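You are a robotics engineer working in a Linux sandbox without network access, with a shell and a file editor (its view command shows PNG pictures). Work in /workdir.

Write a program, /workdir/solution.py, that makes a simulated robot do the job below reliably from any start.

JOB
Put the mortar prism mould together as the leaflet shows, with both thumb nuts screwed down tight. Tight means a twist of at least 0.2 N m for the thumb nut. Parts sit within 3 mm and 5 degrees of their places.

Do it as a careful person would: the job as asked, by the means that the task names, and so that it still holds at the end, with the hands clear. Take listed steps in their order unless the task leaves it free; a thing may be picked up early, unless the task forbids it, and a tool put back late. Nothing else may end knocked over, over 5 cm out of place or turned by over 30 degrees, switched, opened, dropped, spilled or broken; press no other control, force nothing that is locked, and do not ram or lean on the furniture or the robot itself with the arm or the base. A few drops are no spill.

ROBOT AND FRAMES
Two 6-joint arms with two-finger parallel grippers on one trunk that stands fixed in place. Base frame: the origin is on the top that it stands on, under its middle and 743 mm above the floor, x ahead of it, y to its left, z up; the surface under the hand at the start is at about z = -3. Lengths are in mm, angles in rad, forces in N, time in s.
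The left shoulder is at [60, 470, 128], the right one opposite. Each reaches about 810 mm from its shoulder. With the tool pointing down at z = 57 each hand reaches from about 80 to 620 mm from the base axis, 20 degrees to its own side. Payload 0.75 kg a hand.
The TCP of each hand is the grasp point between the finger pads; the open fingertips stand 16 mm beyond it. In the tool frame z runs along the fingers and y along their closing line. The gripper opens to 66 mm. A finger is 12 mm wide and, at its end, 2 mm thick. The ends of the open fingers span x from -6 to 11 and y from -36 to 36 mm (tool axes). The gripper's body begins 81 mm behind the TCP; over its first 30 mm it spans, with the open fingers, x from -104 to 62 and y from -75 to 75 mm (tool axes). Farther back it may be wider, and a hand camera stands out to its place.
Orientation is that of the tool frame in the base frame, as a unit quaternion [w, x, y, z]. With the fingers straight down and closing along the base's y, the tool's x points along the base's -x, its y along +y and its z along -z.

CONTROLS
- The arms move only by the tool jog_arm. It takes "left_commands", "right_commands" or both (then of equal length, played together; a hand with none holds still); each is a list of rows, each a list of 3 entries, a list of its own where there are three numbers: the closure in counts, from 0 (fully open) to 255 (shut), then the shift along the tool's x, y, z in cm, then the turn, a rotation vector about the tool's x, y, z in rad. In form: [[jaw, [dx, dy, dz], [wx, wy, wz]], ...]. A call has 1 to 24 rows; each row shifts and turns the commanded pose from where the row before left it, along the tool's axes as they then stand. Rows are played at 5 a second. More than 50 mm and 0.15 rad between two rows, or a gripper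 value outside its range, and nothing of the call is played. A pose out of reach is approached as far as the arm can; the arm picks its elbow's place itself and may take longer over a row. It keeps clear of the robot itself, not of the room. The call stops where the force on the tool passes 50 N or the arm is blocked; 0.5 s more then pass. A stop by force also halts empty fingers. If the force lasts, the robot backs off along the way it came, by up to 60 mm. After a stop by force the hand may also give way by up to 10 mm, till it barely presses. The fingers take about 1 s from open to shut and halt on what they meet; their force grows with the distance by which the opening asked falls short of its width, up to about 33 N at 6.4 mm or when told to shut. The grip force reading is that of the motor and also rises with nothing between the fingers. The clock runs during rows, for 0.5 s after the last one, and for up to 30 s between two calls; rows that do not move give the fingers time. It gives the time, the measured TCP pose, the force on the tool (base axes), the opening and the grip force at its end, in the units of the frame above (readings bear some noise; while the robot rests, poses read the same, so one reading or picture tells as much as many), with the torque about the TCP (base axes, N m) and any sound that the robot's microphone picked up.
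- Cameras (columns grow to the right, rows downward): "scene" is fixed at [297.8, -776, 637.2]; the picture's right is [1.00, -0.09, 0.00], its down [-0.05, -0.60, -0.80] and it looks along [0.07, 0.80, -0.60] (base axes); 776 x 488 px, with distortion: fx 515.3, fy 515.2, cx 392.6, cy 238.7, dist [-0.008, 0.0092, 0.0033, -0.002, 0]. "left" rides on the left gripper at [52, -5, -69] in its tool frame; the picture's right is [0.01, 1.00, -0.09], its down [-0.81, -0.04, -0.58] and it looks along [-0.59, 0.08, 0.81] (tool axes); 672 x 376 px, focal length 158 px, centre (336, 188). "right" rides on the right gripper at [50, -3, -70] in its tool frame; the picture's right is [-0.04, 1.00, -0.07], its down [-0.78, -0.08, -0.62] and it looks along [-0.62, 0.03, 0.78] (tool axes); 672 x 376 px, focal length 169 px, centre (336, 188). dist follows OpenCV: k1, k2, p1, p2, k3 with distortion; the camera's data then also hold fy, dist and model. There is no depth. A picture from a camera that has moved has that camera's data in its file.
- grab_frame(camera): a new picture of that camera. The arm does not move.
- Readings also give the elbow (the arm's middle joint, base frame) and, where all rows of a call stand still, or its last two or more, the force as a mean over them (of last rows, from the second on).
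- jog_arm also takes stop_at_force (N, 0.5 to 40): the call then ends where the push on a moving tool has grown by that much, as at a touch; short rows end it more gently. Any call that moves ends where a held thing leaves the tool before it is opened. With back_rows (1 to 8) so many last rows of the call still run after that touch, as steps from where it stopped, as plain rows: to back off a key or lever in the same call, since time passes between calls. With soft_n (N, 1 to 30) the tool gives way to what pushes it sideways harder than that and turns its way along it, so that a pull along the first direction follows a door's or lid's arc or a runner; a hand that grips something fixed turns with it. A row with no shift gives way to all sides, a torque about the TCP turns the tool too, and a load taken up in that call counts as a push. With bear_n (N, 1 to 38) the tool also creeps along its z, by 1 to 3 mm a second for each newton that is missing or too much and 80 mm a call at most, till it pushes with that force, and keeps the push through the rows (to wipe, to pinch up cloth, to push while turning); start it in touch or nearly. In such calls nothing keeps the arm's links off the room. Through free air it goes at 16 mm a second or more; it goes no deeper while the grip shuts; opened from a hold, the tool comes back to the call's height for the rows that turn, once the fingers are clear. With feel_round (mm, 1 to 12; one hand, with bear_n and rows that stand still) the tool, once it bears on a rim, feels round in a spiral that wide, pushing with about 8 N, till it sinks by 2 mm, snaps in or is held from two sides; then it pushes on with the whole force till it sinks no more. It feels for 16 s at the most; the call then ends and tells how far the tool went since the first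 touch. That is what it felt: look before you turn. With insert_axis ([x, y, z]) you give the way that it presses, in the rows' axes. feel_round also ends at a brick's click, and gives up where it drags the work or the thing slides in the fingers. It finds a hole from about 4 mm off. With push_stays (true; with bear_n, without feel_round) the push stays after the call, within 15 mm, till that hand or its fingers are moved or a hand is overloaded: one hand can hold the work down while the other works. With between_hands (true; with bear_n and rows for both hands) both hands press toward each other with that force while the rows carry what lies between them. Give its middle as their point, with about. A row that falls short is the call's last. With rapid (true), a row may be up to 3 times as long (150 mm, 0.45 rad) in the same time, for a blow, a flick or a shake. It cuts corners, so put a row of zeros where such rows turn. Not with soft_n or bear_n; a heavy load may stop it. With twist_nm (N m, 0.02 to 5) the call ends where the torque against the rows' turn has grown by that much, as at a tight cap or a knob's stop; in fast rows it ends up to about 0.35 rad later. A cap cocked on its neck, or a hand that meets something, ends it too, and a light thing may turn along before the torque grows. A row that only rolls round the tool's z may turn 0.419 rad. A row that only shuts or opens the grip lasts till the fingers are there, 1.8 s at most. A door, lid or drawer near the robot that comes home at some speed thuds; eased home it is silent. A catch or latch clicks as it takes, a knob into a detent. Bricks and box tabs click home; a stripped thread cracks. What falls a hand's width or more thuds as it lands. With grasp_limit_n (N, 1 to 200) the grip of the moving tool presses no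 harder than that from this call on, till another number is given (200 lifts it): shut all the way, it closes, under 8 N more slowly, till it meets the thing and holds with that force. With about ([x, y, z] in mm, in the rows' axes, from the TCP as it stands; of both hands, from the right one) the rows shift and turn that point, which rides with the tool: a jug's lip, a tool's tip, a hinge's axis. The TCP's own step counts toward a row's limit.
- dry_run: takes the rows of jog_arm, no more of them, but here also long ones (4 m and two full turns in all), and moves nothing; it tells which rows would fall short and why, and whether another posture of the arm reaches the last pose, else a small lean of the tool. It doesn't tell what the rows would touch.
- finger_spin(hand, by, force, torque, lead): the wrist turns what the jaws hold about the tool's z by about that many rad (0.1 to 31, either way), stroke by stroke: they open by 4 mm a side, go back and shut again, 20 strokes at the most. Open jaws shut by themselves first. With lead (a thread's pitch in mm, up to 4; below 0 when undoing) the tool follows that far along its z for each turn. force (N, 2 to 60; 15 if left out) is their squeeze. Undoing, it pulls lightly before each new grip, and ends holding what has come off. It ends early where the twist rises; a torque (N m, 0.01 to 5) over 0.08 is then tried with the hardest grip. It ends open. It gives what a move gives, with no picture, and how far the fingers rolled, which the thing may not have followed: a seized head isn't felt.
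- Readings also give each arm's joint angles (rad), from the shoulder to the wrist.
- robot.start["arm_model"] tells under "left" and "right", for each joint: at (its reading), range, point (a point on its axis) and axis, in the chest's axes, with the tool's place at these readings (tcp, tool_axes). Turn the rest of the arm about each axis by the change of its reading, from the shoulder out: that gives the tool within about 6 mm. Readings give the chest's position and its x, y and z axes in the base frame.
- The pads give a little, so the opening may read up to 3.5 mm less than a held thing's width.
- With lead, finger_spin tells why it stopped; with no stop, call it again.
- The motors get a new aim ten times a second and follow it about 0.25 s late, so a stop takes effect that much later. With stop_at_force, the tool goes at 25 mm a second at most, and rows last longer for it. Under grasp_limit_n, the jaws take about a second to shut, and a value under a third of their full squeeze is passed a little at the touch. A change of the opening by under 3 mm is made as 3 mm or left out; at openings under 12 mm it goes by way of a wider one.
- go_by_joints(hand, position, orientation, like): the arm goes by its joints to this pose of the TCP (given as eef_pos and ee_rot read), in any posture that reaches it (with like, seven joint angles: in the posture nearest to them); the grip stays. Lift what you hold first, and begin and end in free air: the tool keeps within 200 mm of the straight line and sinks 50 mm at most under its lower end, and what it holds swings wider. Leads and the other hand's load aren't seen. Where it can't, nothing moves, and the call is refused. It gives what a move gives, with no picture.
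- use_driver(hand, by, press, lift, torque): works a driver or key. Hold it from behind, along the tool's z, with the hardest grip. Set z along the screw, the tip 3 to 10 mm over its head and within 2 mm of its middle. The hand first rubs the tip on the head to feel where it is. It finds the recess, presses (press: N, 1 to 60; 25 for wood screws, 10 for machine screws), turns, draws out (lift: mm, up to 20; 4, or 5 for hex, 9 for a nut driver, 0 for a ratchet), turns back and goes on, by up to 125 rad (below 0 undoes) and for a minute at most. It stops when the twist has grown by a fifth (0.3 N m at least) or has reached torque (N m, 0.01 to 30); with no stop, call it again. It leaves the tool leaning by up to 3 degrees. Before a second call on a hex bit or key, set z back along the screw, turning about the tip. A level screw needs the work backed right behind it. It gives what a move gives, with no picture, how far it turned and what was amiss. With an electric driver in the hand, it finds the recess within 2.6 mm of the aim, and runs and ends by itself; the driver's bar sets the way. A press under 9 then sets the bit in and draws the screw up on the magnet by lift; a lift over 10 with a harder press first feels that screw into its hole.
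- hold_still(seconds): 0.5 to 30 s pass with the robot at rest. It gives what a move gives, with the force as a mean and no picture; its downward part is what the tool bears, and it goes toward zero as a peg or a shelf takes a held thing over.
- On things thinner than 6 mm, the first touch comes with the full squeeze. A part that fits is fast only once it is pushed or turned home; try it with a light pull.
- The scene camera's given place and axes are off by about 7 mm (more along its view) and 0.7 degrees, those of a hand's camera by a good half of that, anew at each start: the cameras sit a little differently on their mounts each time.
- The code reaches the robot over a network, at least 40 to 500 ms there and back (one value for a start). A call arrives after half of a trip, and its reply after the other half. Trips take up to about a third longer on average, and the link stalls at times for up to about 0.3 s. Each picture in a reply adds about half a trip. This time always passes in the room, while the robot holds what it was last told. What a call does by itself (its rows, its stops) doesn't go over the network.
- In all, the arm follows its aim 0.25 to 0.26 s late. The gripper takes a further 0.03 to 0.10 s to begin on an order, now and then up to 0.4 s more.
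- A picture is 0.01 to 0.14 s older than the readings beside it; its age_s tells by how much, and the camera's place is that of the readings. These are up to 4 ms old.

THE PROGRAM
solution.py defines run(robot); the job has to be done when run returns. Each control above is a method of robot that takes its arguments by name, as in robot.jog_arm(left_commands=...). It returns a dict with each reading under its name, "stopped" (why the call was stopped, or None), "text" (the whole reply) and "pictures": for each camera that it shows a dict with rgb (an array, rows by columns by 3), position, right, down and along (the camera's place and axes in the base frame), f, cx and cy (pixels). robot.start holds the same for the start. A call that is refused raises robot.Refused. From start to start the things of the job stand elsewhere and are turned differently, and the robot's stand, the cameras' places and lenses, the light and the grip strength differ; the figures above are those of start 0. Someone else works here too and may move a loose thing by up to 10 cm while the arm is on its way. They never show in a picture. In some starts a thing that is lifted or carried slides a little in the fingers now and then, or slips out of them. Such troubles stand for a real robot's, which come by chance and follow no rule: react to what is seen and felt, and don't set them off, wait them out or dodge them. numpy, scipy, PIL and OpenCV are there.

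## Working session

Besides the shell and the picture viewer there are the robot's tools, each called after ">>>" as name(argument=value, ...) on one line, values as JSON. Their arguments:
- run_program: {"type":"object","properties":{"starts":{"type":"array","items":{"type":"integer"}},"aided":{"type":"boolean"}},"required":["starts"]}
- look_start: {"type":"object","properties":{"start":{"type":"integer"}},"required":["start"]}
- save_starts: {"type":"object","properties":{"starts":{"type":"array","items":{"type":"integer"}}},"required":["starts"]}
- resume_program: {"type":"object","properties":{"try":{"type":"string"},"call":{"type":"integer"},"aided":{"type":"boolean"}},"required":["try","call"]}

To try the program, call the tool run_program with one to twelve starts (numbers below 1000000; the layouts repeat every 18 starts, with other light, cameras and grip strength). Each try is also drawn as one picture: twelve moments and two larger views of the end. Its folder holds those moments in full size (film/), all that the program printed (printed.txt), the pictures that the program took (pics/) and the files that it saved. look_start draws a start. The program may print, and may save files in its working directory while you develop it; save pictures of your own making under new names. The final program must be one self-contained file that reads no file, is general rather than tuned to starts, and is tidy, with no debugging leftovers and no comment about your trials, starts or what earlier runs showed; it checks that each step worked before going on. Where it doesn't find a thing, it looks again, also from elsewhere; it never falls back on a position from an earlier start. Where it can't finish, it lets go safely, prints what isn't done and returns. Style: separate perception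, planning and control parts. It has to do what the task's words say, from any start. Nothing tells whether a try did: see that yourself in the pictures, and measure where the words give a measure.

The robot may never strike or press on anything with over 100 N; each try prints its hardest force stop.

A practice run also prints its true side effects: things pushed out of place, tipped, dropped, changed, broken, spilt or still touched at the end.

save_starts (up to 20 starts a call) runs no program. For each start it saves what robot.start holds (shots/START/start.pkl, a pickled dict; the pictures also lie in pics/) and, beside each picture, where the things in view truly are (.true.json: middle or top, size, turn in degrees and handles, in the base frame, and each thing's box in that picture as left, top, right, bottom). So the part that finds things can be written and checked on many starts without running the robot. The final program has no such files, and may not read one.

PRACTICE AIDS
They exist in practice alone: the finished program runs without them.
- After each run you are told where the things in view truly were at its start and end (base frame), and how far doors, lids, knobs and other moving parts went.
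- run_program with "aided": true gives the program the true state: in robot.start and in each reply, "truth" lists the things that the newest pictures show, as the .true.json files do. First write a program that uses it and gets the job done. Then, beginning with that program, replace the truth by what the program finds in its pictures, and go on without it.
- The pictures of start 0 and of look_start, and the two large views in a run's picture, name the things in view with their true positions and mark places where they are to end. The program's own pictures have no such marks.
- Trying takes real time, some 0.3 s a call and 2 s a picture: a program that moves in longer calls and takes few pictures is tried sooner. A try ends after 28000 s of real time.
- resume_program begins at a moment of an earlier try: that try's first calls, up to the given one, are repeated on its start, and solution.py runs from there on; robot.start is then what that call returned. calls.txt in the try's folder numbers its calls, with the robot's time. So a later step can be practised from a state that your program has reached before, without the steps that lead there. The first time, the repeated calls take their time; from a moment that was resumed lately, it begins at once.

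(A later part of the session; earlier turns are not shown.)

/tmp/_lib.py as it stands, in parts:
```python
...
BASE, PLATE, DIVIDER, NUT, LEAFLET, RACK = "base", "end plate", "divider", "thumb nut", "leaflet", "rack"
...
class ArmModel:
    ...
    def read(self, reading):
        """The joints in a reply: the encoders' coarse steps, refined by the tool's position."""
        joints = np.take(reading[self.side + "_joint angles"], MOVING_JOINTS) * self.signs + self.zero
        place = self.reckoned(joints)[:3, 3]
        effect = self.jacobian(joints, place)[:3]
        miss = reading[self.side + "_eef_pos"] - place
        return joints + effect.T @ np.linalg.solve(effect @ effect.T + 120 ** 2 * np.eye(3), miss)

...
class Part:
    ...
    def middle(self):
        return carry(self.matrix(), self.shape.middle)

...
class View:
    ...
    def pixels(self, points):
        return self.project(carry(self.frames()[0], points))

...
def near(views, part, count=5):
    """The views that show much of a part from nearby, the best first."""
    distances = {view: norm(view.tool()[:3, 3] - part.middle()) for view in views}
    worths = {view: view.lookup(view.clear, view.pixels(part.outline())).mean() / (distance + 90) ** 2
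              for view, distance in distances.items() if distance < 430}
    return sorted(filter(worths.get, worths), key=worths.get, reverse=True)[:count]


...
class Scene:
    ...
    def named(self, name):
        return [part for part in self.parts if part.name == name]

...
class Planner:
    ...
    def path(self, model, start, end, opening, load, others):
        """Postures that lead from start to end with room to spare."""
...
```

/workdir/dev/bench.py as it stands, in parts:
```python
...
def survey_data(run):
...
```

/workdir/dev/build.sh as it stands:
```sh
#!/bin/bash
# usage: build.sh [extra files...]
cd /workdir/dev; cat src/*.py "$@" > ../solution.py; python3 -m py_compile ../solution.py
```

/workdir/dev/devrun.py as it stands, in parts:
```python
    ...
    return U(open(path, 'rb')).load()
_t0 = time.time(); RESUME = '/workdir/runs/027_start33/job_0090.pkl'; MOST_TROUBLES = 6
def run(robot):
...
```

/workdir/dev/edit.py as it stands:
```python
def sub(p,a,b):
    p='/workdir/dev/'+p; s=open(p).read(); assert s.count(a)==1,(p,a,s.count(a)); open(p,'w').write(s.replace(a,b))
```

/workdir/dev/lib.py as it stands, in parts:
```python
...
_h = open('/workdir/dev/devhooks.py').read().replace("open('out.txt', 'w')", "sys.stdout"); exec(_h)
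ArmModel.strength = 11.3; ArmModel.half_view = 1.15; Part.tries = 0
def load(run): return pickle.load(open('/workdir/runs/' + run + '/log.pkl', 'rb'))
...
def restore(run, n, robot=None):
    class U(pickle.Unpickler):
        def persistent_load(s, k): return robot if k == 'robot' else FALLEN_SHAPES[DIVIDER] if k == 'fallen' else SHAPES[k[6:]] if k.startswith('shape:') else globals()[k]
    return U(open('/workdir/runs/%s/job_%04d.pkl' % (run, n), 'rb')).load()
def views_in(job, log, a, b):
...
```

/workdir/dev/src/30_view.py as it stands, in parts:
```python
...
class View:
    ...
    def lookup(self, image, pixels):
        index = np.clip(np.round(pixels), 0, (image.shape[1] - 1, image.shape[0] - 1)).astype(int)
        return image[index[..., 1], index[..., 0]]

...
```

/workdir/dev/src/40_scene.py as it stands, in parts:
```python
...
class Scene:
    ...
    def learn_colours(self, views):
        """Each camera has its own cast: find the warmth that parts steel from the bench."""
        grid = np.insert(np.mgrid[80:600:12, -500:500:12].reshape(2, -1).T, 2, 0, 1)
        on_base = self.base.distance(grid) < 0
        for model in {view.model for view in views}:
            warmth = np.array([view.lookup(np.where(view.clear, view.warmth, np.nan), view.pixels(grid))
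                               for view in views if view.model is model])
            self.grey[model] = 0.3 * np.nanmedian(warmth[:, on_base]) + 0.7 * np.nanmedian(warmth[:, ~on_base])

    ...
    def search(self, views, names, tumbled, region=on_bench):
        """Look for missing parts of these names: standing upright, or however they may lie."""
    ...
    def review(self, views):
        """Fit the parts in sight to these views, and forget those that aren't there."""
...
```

View /tmp/a.png

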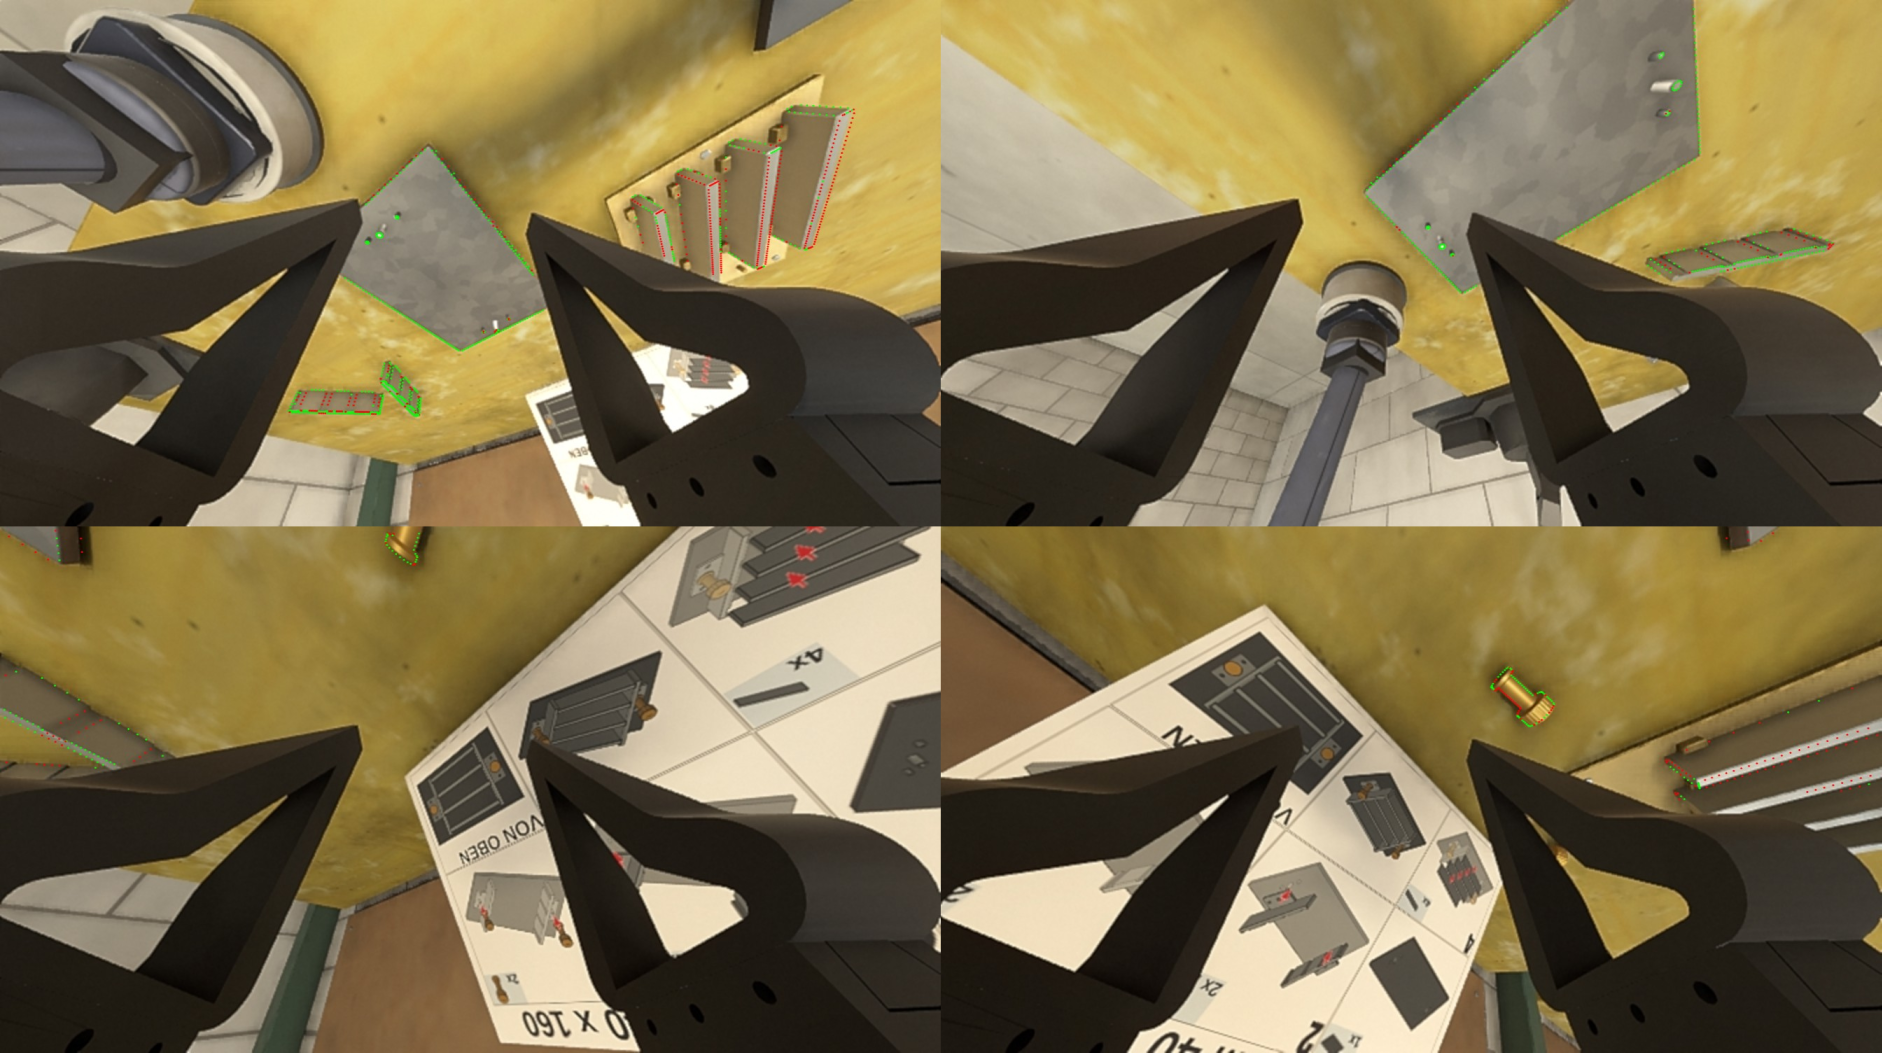

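```bash
cd /workdir/dev; sed -n 1,148p src/30_view.py; ls ../shots | tr '\n' ' '
```

```text
# ======================================================================================
# Perception
# ======================================================================================

GAMMA = 2.2


def camera_pose(picture):
    axes = np.column_stack([picture["right"], picture["down"], picture["along"]])
    return pose(Rotation.from_matrix(axes).as_matrix(), picture["position"])


def edge_field(image, floor, blur):
    """Per pixel, how clearly an edge runs there (0 to 1), as a vector at twice its normal's angle."""
    gx, gy = cv2.Sobel(image, -1, 1, 0) / 8, cv2.Sobel(image, -1, 0, 1) / 8
    xx, yy, xy = (gx * gx).sum(2), (gy * gy).sum(2), (gx * gy).sum(2)
    return cv2.GaussianBlur(np.dstack([xx - yy, 2 * xy]) / (xx + yy + floor)[..., None], (0, 0), blur)


def fall_field(image, floor, blur):
    """Per pixel, how clearly the value falls there (0 to 1), as a vector down the slope."""
    fall = -np.dstack([cv2.Sobel(image, -1, 1, 0), cv2.Sobel(image, -1, 0, 1)]) / 8
    square = (fall ** 2).sum(2, keepdims=True)
    return cv2.GaussianBlur(fall * np.sqrt(square) / (square + floor), (0, 0), blur)


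def normals_of(directions):
    return directions[..., ::-1] * (1, -1) / (np.linalg.norm(directions, axis=-1, keepdims=True) + 1e-12)


def doubled(normals):
    return np.stack([normals[..., 0] ** 2 - normals[..., 1] ** 2, 2 * normals.prod(-1)], -1)


class View:
    """A picture of a hand camera, with the arm's readings at that time."""

    def __init__(self, model, picture, opening):
        self.model, self.rgb, self.opening = model, picture["rgb"], opening
        self.focal, self.centre = picture["f"], np.array([picture["cx"], picture["cy"]]) - 0.5
        self.joints = model.solve(camera_pose(picture) @ inverse(model.given_mount))
        self.drift = model.drift
        self.wobble = Unknown(pose_spread(0.25, 0.25, 0.1 * DEG, 0.1 * DEG))
        self.light = cv2.GaussianBlur((self.rgb.astype(np.float32) / 255) ** GAMMA, (0, 0), 0.6)
        logs = np.log(cv2.GaussianBlur(self.rgb.astype(np.float32), (0, 0), 0.6) + 15)
        self.brass = logs[..., 1] - logs[..., 2]     # highest on the nuts, whatever the shading
        self.warmth = logs[..., 0] - logs[..., 2]    # lowest on steel and paper
        self.clear = self.mask_fingers()
        self.strange, self.steel = self.clear, None  # see Scene.sort_pixels

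    def mask_fingers(self):
        """Mark the pixels that show the room rather than the hand."""
        height, width = self.rgb.shape[:2]
        hand = np.zeros((height, width), np.uint8)
        for side in (-1, 1):
            corners = self.project(carry(self.frames()[1], finger_corners(self.opening, side)))
            knee, heel = corners[0], corners[-1]
            outline = np.vstack([corners, heel + (0, height), (knee[0] + side * width, 2 * height),
                                 knee + (side * width, -0.05 * width)])
            cv2.fillPoly(hand, [outline.round().astype(np.int32)], 1)
        hand[[0, -1]] = hand[:, [0, -1]] = 1
        return cv2.dilate(hand, np.ones((5, 5), np.uint8)) == 0

    def unknowns(self):
        return self.model.unknowns() + [self.drift, self.wobble]

    def tool(self):
        return self.model.tool(self.joints, self.drift) @ twist(self.wobble.value)

    def frames(self):
        """The matrices that lead into the camera's frame: from the base frame, and from the tool frame."""
        mount = self.model.mount()
        return inverse(np.array([self.tool() @ mount, mount]))

    def project(self, points):
        return points[..., :2] / np.maximum(points[..., 2:], 1) * self.focal + self.centre

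    def lookup(self, image, pixels):
        index = np.clip(np.round(pixels), 0, (image.shape[1] - 1, image.shape[0] - 1)).astype(int)
        return image[index[..., 1], index[..., 0]]

    def pixels(self, points):
        return self.project(carry(self.frames()[0], points))

    def at_height(self, pixels, heights):
        """Where the rays through these pixels meet those heights."""
        camera = inverse(self.frames()[0])
        rays = np.insert((pixels - self.centre) / self.focal, 2, 1, -1) @ camera[:3, :3].T
        return camera[:3, 3] + rays * ((heights - camera[2, 3]) / np.minimum(rays[..., 2], -1e-3))[..., None]

    @cached_property
    def edge_field(self):
        return edge_field(255 * self.light ** (1 / GAMMA), 40, 1.5) * self.clear[..., None]

    @cached_property
    def brass_field(self):
        return fall_field(self.brass, 1e-3, 1.5) * self.clear[..., None]

    @cached_property
    def segments(self):
        """The straight edges in the picture, as pairs of pixels."""
        images = cv2.cvtColor(self.rgb, cv2.COLOR_RGB2GRAY), (200 * self.warmth + 70).clip(0, 255).astype(np.uint8)
        found = [cv2.createLineSegmentDetector().detect(image)[0] for image in images]
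        ends = np.vstack([np.zeros((0, 2, 2))] + [lines.reshape(-1, 2, 2) for lines in found if lines is not None])
        return ends[(np.linalg.norm(ends[:, 0] - ends[:, 1], axis=1) > 25) & self.lookup(self.clear, ends.mean(1))]

    def explained(self, parts):
        """Mark the pixels on the edges of these parts."""
        mask = np.zeros(self.clear.shape, np.uint8)
        for part in parts:
            if not part.held:
                _, pixels, normals, _ = self.visible_edges(part, parts)
                dashes = pixels[:, None] + normals_of(normals)[:, None] * [[-3], [3]]
                cv2.polylines(mask, list(dashes.round().astype(np.int32)), False, 1, 2)
        return mask > 0

    def strange_segments(self):
        return self.segments[self.lookup(self.strange, np.linspace(self.segments[:, 0], self.segments[:, 1], 12)).mean(0) > 0.4]

    def support(self, pixels, normals, brass=False):
        """How well the picture bears out new edges with these normals at these pixels, from -1 to 1."""
        field, way = (self.brass_field, normals) if brass else (self.edge_field, doubled(normals))
        return (self.lookup(field, pixels) * way).sum(-1) * self.lookup(self.strange, pixels)

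    def shows(self, points, others):
        """Which of these points are in sight."""
        shown, eye = self.lookup(self.clear, self.pixels(points)), inverse(self.frames()[0])[:3, 3]
        for other in others:
            back = inverse(other.matrix())
            shown[shown] = ~other.shape.hides(carry(back, points[shown]), carry(back, eye), 10 * (other.name not in KIT))
        return shown

    def visible_edges(self, part, others=()):
        """The part's edge samples in sight: their points, pixels, normals in the picture and trust."""
        frames = self.frames()
        matrix = frames[int(part.held)] @ part.matrix()
        eye = inverse(matrix)[:3, 3]
        samples = part.shape.edges(eye)
        seen = carry(matrix, samples[:, :3])
        pixels = self.project(seen)
        keep = self.lookup(self.clear, pixels) & (seen[:, 2] > 20) & ~part.shape.hides(samples[:, :3], eye, -0.03)
        for other in others:
            if other is not part and keep.any() and (not other.held or other.parent is self.model):
                back = inverse(frames[int(other.held)] @ other.matrix())
                keep[keep] = ~other.shape.hides(carry(back, 0.98 * seen[keep]), back[:3, 3], 1.0)
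        normals = normals_of(self.project(carry(matrix, samples[keep, :3] + 0.1 * samples[keep, 3:6])) - pixels[keep])
        edges = samples[keep, :3], pixels[keep], normals, samples[keep, 6]
        if not part.shape.brass:
0 1 10 11 12 13 14 15 16 17 2 3 4 5 6 7 8 9 
```

```bash
cd /workdir/dev; cat > col1.py <<'EOF'
exec(open('bench.py').read().split("if __name__")[0])
RUNS=sorted(os.path.basename(d) for p in ('023','024','027','030','031') for d in glob.glob('/workdir/runs/%s_*'%p) if os.path.exists(d+'/log.pkl'))
tiles=[]; seen=set()
for run in RUNS:
    n=int(run.split('start')[1])
    if n in seen: continue
    seen.add(n)
    st,pics,truth,me=survey_data(run); row=[]
    for s in pics:
        px=np.concatenate([p['rgb'][10:120:4,::4].reshape(-1,3) for p in pics[s]]).astype(float)
        L=np.log(px+15); w=L[:,0]-L[:,2]; k=w>np.percentile(w,40)
        row.append((np.median(px[k],0),np.median(L[k,1]-L[k,2]),np.median(L[k,0]-L[k,1])))
    tiles.append((row[0][1],n,n%18,row))
for g,n,l,row in sorted(tiles,key=lambda t:t[0])[::-1]: print(n,l,' '.join('%s G/B %.2f R/G %.2f'%(r[0].round(),r[1],r[2]) for r in row))
EOF
python3 col1.py
```

```text
112 4 [186. 157.  74.] G/B 0.66 R/G 0.15 [167. 142.  65.] G/B 0.68 R/G 0.14
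104 14 [207. 174.  96.] G/B 0.53 R/G 0.16 [192. 157.  86.] G/B 0.53 R/G 0.18
110 2 [183. 159.  88.] G/B 0.52 R/G 0.13 [192. 177. 101.] G/B 0.50 R/G 0.07
62 8 [239. 195. 123.] G/B 0.42 R/G 0.18 [239. 183. 116.] G/B 0.41 R/G 0.24
111 3 [184. 156. 100.] G/B 0.40 R/G 0.15 [189. 146.  73.] G/B 0.61 R/G 0.23
57 3 [202. 168. 109.] G/B 0.39 R/G 0.17 [193. 170. 107.] G/B 0.42 R/G 0.11
42 6 [195. 180. 121.] G/B 0.35 R/G 0.07 [198. 181. 116.] G/B 0.40 R/G 0.09
43 7 [207. 176. 121.] G/B 0.33 R/G 0.14 [189. 150. 101.] G/B 0.35 R/G 0.21
105 15 [194. 168. 117.] G/B 0.33 R/G 0.13 [168. 158. 115.] G/B 0.28 R/G 0.05
36 0 [154. 135.  94.] G/B 0.32 R/G 0.12 [185. 157. 130.] G/B 0.17 R/G 0.15
115 7 [187. 143.  99.] G/B 0.32 R/G 0.25 [207. 157.  99.] G/B 0.41 R/G 0.25
106 16 [206. 174. 120.] G/B 0.32 R/G 0.16 [184. 167. 107.] G/B 0.40 R/G 0.09
100 10 [181. 150. 108.] G/B 0.30 R/G 0.17 [157. 128.  88.] G/B 0.32 R/G 0.18
31 13 [190. 148. 106.] G/B 0.29 R/G 0.22 [203. 157. 113.] G/B 0.28 R/G 0.24
117 9 [218. 158. 115.] G/B 0.29 R/G 0.29 [241. 183. 136.] G/B 0.27 R/G 0.24
107 17 [200. 165. 120.] G/B 0.28 R/G 0.18 [158. 131.  95.] G/B 0.28 R/G 0.16
33 15 [196. 141. 105.] G/B 0.26 R/G 0.29 [188. 135. 110.] G/B 0.18 R/G 0.31
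46 10 [184. 132. 101.] G/B 0.24 R/G 0.31 [170. 134. 112.] G/B 0.16 R/G 0.22
37 1 [241. 186. 145.] G/B 0.24 R/G 0.23 [211. 153. 115.] G/B 0.26 R/G 0.30
35 17 [168. 146. 112.] G/B 0.23 R/G 0.13 [198. 161. 122.] G/B 0.24 R/G 0.19
40 4 [183. 161. 125.] G/B 0.22 R/G 0.12 [144. 118. 103.] G/B 0.11 R/G 0.17
109 1 [213. 175. 135.] G/B 0.22 R/G 0.18 [200. 161. 141.] G/B 0.10 R/G 0.20
65 11 [187. 158. 121.] G/B 0.21 R/G 0.15 [183. 147. 117.] G/B 0.19 R/G 0.20
103 13 [214. 165. 129.] G/B 0.21 R/G 0.24 [192. 150. 106.] G/B 0.30 R/G 0.22
114 6 [253. 167. 133.] G/B 0.21 R/G 0.37 [224. 148. 106.] G/B 0.29 R/G 0.38
108 0 [204. 173. 135.] G/B 0.21 R/G 0.15 [191. 166. 148.] G/B 0.10 R/G 0.13
120 12 [174. 141. 111.] G/B 0.20 R/G 0.19 [174. 140. 119.] G/B 0.14 R/G 0.20
101 11 [172. 139. 111.] G/B 0.19 R/G 0.19 [169. 151. 128.] G/B 0.14 R/G 0.10
63 9 [196. 146. 117.] G/B 0.18 R/G 0.27 [216. 168. 145.] G/B 0.13 R/G 0.23
32 14 [152. 124. 101.] G/B 0.17 R/G 0.18 [173. 125.  91.] G/B 0.28 R/G 0.29
116 8 [205. 166. 139.] G/B 0.16 R/G 0.19 [205. 165. 146.] G/B 0.11 R/G 0.20
34 16 [233. 196. 163.] G/B 0.16 R/G 0.16 [214. 158. 146.] G/B 0.07 R/G 0.28
38 2 [220. 159. 134.] G/B 0.16 R/G 0.30 [220. 178. 134.] G/B 0.26 R/G 0.19
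113 5 [233. 190. 164.] G/B 0.14 R/G 0.18 [242. 199. 148.] G/B 0.27 R/G 0.18
41 5 [181. 139. 117.] G/B 0.13 R/G 0.23 [211. 159. 139.] G/B 0.11 R/G 0.25
30 12 [213. 173. 155.] G/B 0.09 R/G 0.19 [193. 157. 145.] G/B 0.06 R/G 0.19
102 12 [210. 158. 149.] G/B 0.05 R/G 0.26 [226. 164. 140.] G/B 0.14 R/G 0.29
```

```bash
cd /workdir/dev; cat > col2.py <<'EOF'
exec(open('lib.py').read())
rows=[]
for run,n in (('031_start112',275),('030_start104',43),('031_start110',43),('031_start111',43),('031_start117',43),('030_start102',43)):
    js=sorted(glob.glob('/workdir/runs/%s/job_*.pkl'%run)); n=min(int(j[-8:-4]) for j in js if int(j[-8:-4])>=n-5)
    st,log=load(run); job=restore(run,n); sc=job.scene; views=views_in(job,log,max(0,n-75),n)
    for nut in sc.named(NUT)[:2 if '112' in run else 1]:
        row=[]
        for v in near(views,nut,2):
            u=v.pixels(nut.middle()); L=np.log(cv2.GaussianBlur(v.rgb.astype(np.float32),(0,0),0.6)+15)
            crop=lambda im: cv2.resize(cv2.getRectSubPix(np.ascontiguousarray(im),(70,70),tuple(u)),None,fx=3,fy=3,interpolation=cv2.INTER_CUBIC)
            row.append(crop(v.rgb[:,:,::-1]))
            for k in (0,1,2):
                f=crop(((L[...,1]-L[...,2])+k*(L[...,0]-L[...,1]))/math.hypot(1,k)); f=(128+400*(f-np.median(f))).clip(0,255).astype(np.uint8)
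                row.append(np.dstack([f]*3))
        rows.append(np.hstack(row))
    del log,views
cv2.imwrite('/tmp/a.png',np.vstack(rows))
EOF
python3 col2.py
```

```text
(no output)
```

View /tmp/a.png

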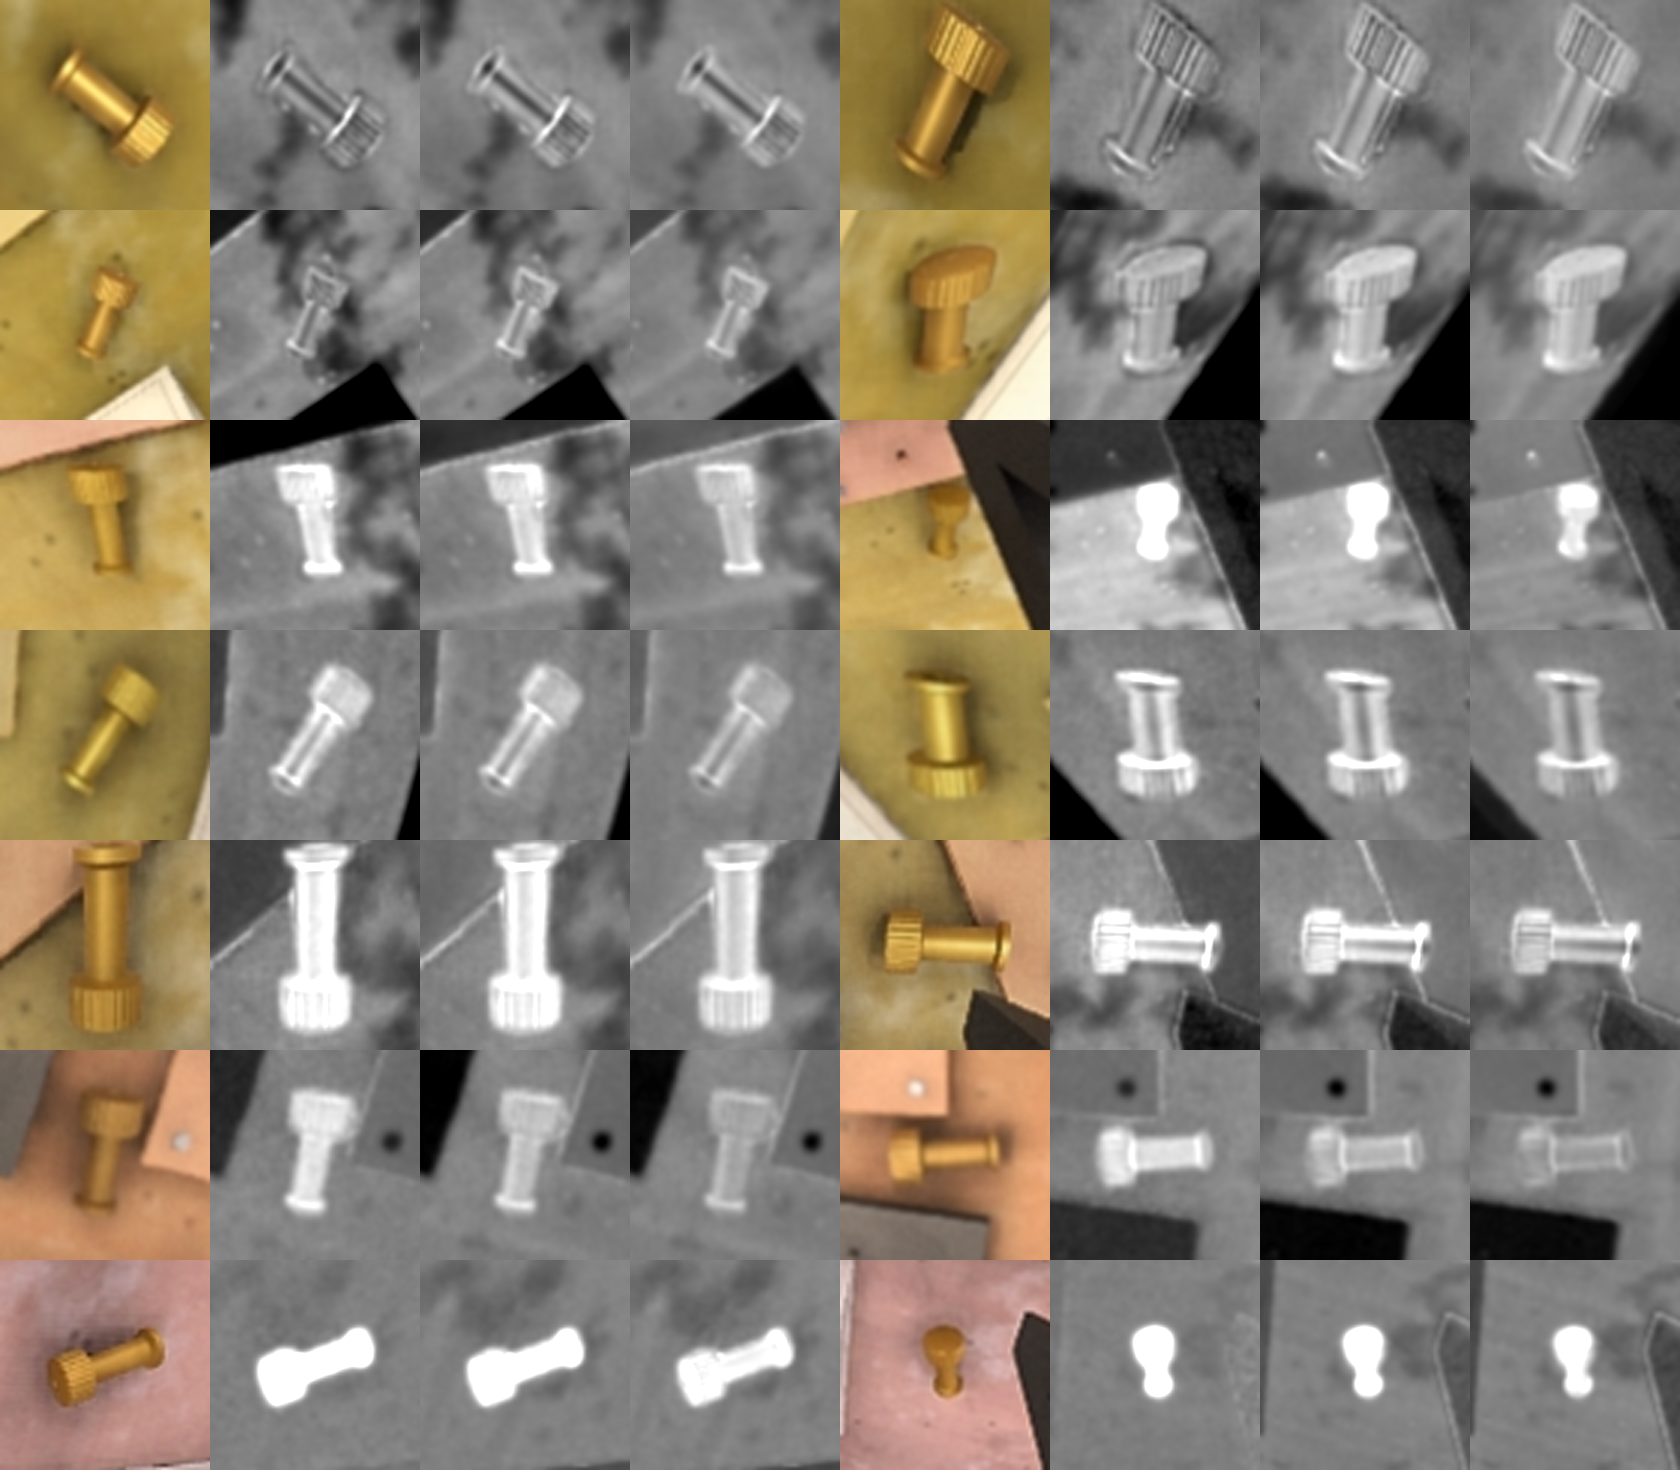

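```bash
cd /workdir/dev; grep -n "half_view\|self.strength" src/20_model.py; cat > /tmp/e.py <<'EOF'
from edit import sub
import re
p='src/30_view.py'
sub(p,'''        self.brass = logs[..., 1] - logs[..., 2]     # highest on the nuts, whatever the shading
''','''        self.yellowness = logs[..., 1] - logs[..., 2]
''')
sub(p,'''    @cached_property
    def brass_field(self):''','''    @cached_property
    def brass(self):
        """Highest on the nuts, whatever the shading. On a bench as yellow as they are, their red has to tell."""
        red = float(np.clip(8 * (self.model.bench_yellowness - 0.35), 0, 3))
        return (self.yellowness + red * (self.warmth - self.yellowness)) / (1 + red / 4)

    @cached_property
    def brass_field(self):''')
p='src/40_scene.py'
sub(p,'''find the warmth that parts steel from the bench."""''','''find the warmth that parts steel from the bench, and how yellow that is."""''')
sub(p,'''            warmth = np.array([view.lookup(np.where(view.clear, view.warmth, np.nan), view.pixels(grid))
                               for view in views if view.model is model])
''','''            warmth, yellowness = np.stack([[view.lookup(np.where(view.clear, colour, np.nan), view.pixels(grid))
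                                            for colour in (view.warmth, view.yellowness)] for view in views if view.model is model], 1)
            model.bench_yellowness = np.nanmedian(yellowness[:, ~on_base])
''')
s=open('src/20_model.py').read()
s=re.sub(r'(\n        self\.half_view = [^\n]*\n)', r'\1        self.bench_yellowness = 0.0          # as its camera shows it\n', s)
open('src/20_model.py','w').write(s)
EOF
PYTHONPATH=. python3 /tmp/e.py; grep -n -B3 -A2 bench_yellowness src/20_model.py; sed -i 's/^ArmModel.strength = 11.3;/ArmModel.bench_yellowness = 0.0; ArmModel.strength = 11.3;/' lib.py
cat > t22.py <<'EOF'
exec(open('lib.py').read())
run='031_start112'; st,log=load(run)
_say=say
say=lambda *a: print(*a) if a[0].strip() in ('new','search') or (a[0].strip()=='review' and a[1]==NUT) else 0
for y in (0.0,0.55,None):
    job=restore(run,275); sc=job.scene; views=views_in(job,log,0,103)
    if y is None: sc.learn_colours(views[:20]); print([a.model.bench_yellowness for a in job.arms.values()])
    else:
        for a in job.arms.values(): a.model.bench_yellowness=y
    nuts=sc.named(NUT); sc.parts=[p for p in sc.parts if p.name!=NUT]; sc.review(views)
    for vs in (views[:20],views):
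        print('--',y,len(vs)); sc.parts=[p for p in sc.parts if p.name!=NUT]; sc.search(vs,(NUT,),True); sc.review(vs)
EOF
python3 t22.py | cut -c1-170
```

```text
43:        self.half_view = start["pictures"][side]["cy"] / start["pictures"][side]["f"]
48:        self.strength = 11.3
124:        return radii @ (8.1, 8.6, 2.9 + weight) - self.strength
41-        self.limits = np.take(data["range"], MOVING_JOINTS, 0) + self.zero[:, None]
42-        self.given_mount = inverse(tool) @ camera_pose(start["pictures"][side])
43-        self.half_view = start["pictures"][side]["cy"] / start["pictures"][side]["f"]
44:        self.bench_yellowness = 0.0          # as its camera shows it
45-        self.mount_error = Unknown([4, 4, 9, 0.4 * DEG, 0.4 * DEG, 0.4 * DEG])
46-        self.joint_error = Unknown(np.array([1.0, 0.8, 0.8, 3, 2, 3]) * DEG)
-- 0.0 20
   search True ['thumb nut'] 59 [('t', 0.37, [372.0, -612.0, 7.0]), ('t', 0.37, [373.0, -616.0, 1.0]), ('t', 0.36, [379.0, -616.0, -0.0])]
-- 0.0 44
   search True ['thumb nut'] 59 [('t', 0.38, [358.0, 109.0, -10.0]), ('t', 0.36, [357.0, 106.0, -8.0]), ('t', 0.35, [209.0, -62.0, -5.0])]
-- 0.55 20
   search True ['thumb nut'] 59 [('t', 0.8, [470.0, 164.0, 2.0]), ('t', 0.79, [470.0, 164.0, 2.0]), ('t', 0.79, [470.0, 164.0, 2.0])]
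     new thumb nut [469.6  163.76   1.59] lean 85 novelty 1.00 0.77
     new thumb nut [507.09 364.02   3.67] lean 86 novelty 1.00 0.73
     review thumb nut None [470.19 163.48   0.64] 0.81 [0.6 -0.3 0.9 | 0.02 0.01 -0.03]
     review thumb nut None [508.81 363.49   2.93] 0.80 [1.7 -0.5 -0.7 | -0.24 -0.21 -0.08]
-- 0.55 44
   search True ['thumb nut'] 50 [('t', 0.77, [469.0, 163.0, 3.0]), ('t', 0.77, [469.0, 163.0, 3.0]), ('t', 0.77, [469.0, 163.0, 3.0])]
     new thumb nut [468.76 163.18   2.64] lean 86 novelty 1.00 0.72
     new thumb nut [509.01 362.38   4.14] lean 85 novelty 1.00 0.69
     review thumb nut None [469.   163.     0.71] 0.79 [0.2 -0.2 1.0 | -0.01 -0.00 0.40]
     review thumb nut None [509.24 362.53   4.89] 0.77 [0.2 0.1 0.7 | -0.12 -0.11 0.04]
[np.float32(0.64578915), np.float32(0.6279614)]
-- None 20
   search True ['thumb nut'] 59 [('t', 0.81, [469.0, 164.0, 2.0]), ('t', 0.81, [470.0, 164.0, 2.0]), ('t', 0.8, [470.0, 164.0, 2.0])]
     new thumb nut [468.71 163.73   2.5 ] lean 85 novelty 1.00 0.77
     new thumb nut [507.11 364.01   3.61] lean 86 novelty 1.00 0.76
     review thumb nut None [470.18 163.47   0.65] 0.82 [1.5 -0.3 0.9 | 0.02 0.01 -0.30]
     review thumb nut None [508.8  363.5    2.87] 0.81 [1.7 -0.5 -0.7 | 0.20 0.17 0.12]
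-- None 44
   search True ['thumb nut'] 59 [('t', 0.79, [469.0, 163.0, 3.0]), ('t', 0.78, [469.0, 163.0, 3.0]), ('t', 0.77, [469.0, 163.0, 3.0])]
     new thumb nut [468.71 163.23   2.67] lean 86 novelty 1.00 0.74
     new thumb nut [508.9  362.5    4.24] lean 85 novelty 1.00 0.70
     review thumb nut None [468.99 163.06   0.73] 0.81 [0.3 -0.2 1.0 | -0.03 -0.01 0.36]
     review thumb nut None [509.12 362.6    4.88] 0.77 [0.2 0.1 0.6 | -0.10 -0.09 0.01]
```

```bash
cd /workdir/dev; timeout 500 python3 bench.py 030_start104 031_start110 031_start111 031_start112; sed -i 's/MOST_TROUBLES = 6/MOST_TROUBLES = 12/' devhooks.py devrun.py; ./build.sh devhooks.py devrun.py; grep -n "MOST_TROUBLES =" ../solution.py; df -h /workdir | tail -1; du -sh ../runs
```

```text
030_start104 49s s0.930 miss [] agree mean 0.73 min 0.43 | 0.82
031_start110 48s s0.985 miss [] agree mean 0.75 min 0.48 | 0.79
031_start111 48s s1.050 miss [] agree mean 0.75 min 0.31 | 0.87
031_start112 52s s0.929 miss [] agree mean 0.76 min 0.64 | 0.76
1949:MOST_TROUBLES = 25
2484:_t0 = time.time(); RESUME = '/workdir/runs/027_start33/job_0090.pkl'; MOST_TROUBLES = 12
/dev/vda        252G   17G   65G  21% /
12G	../runs
```

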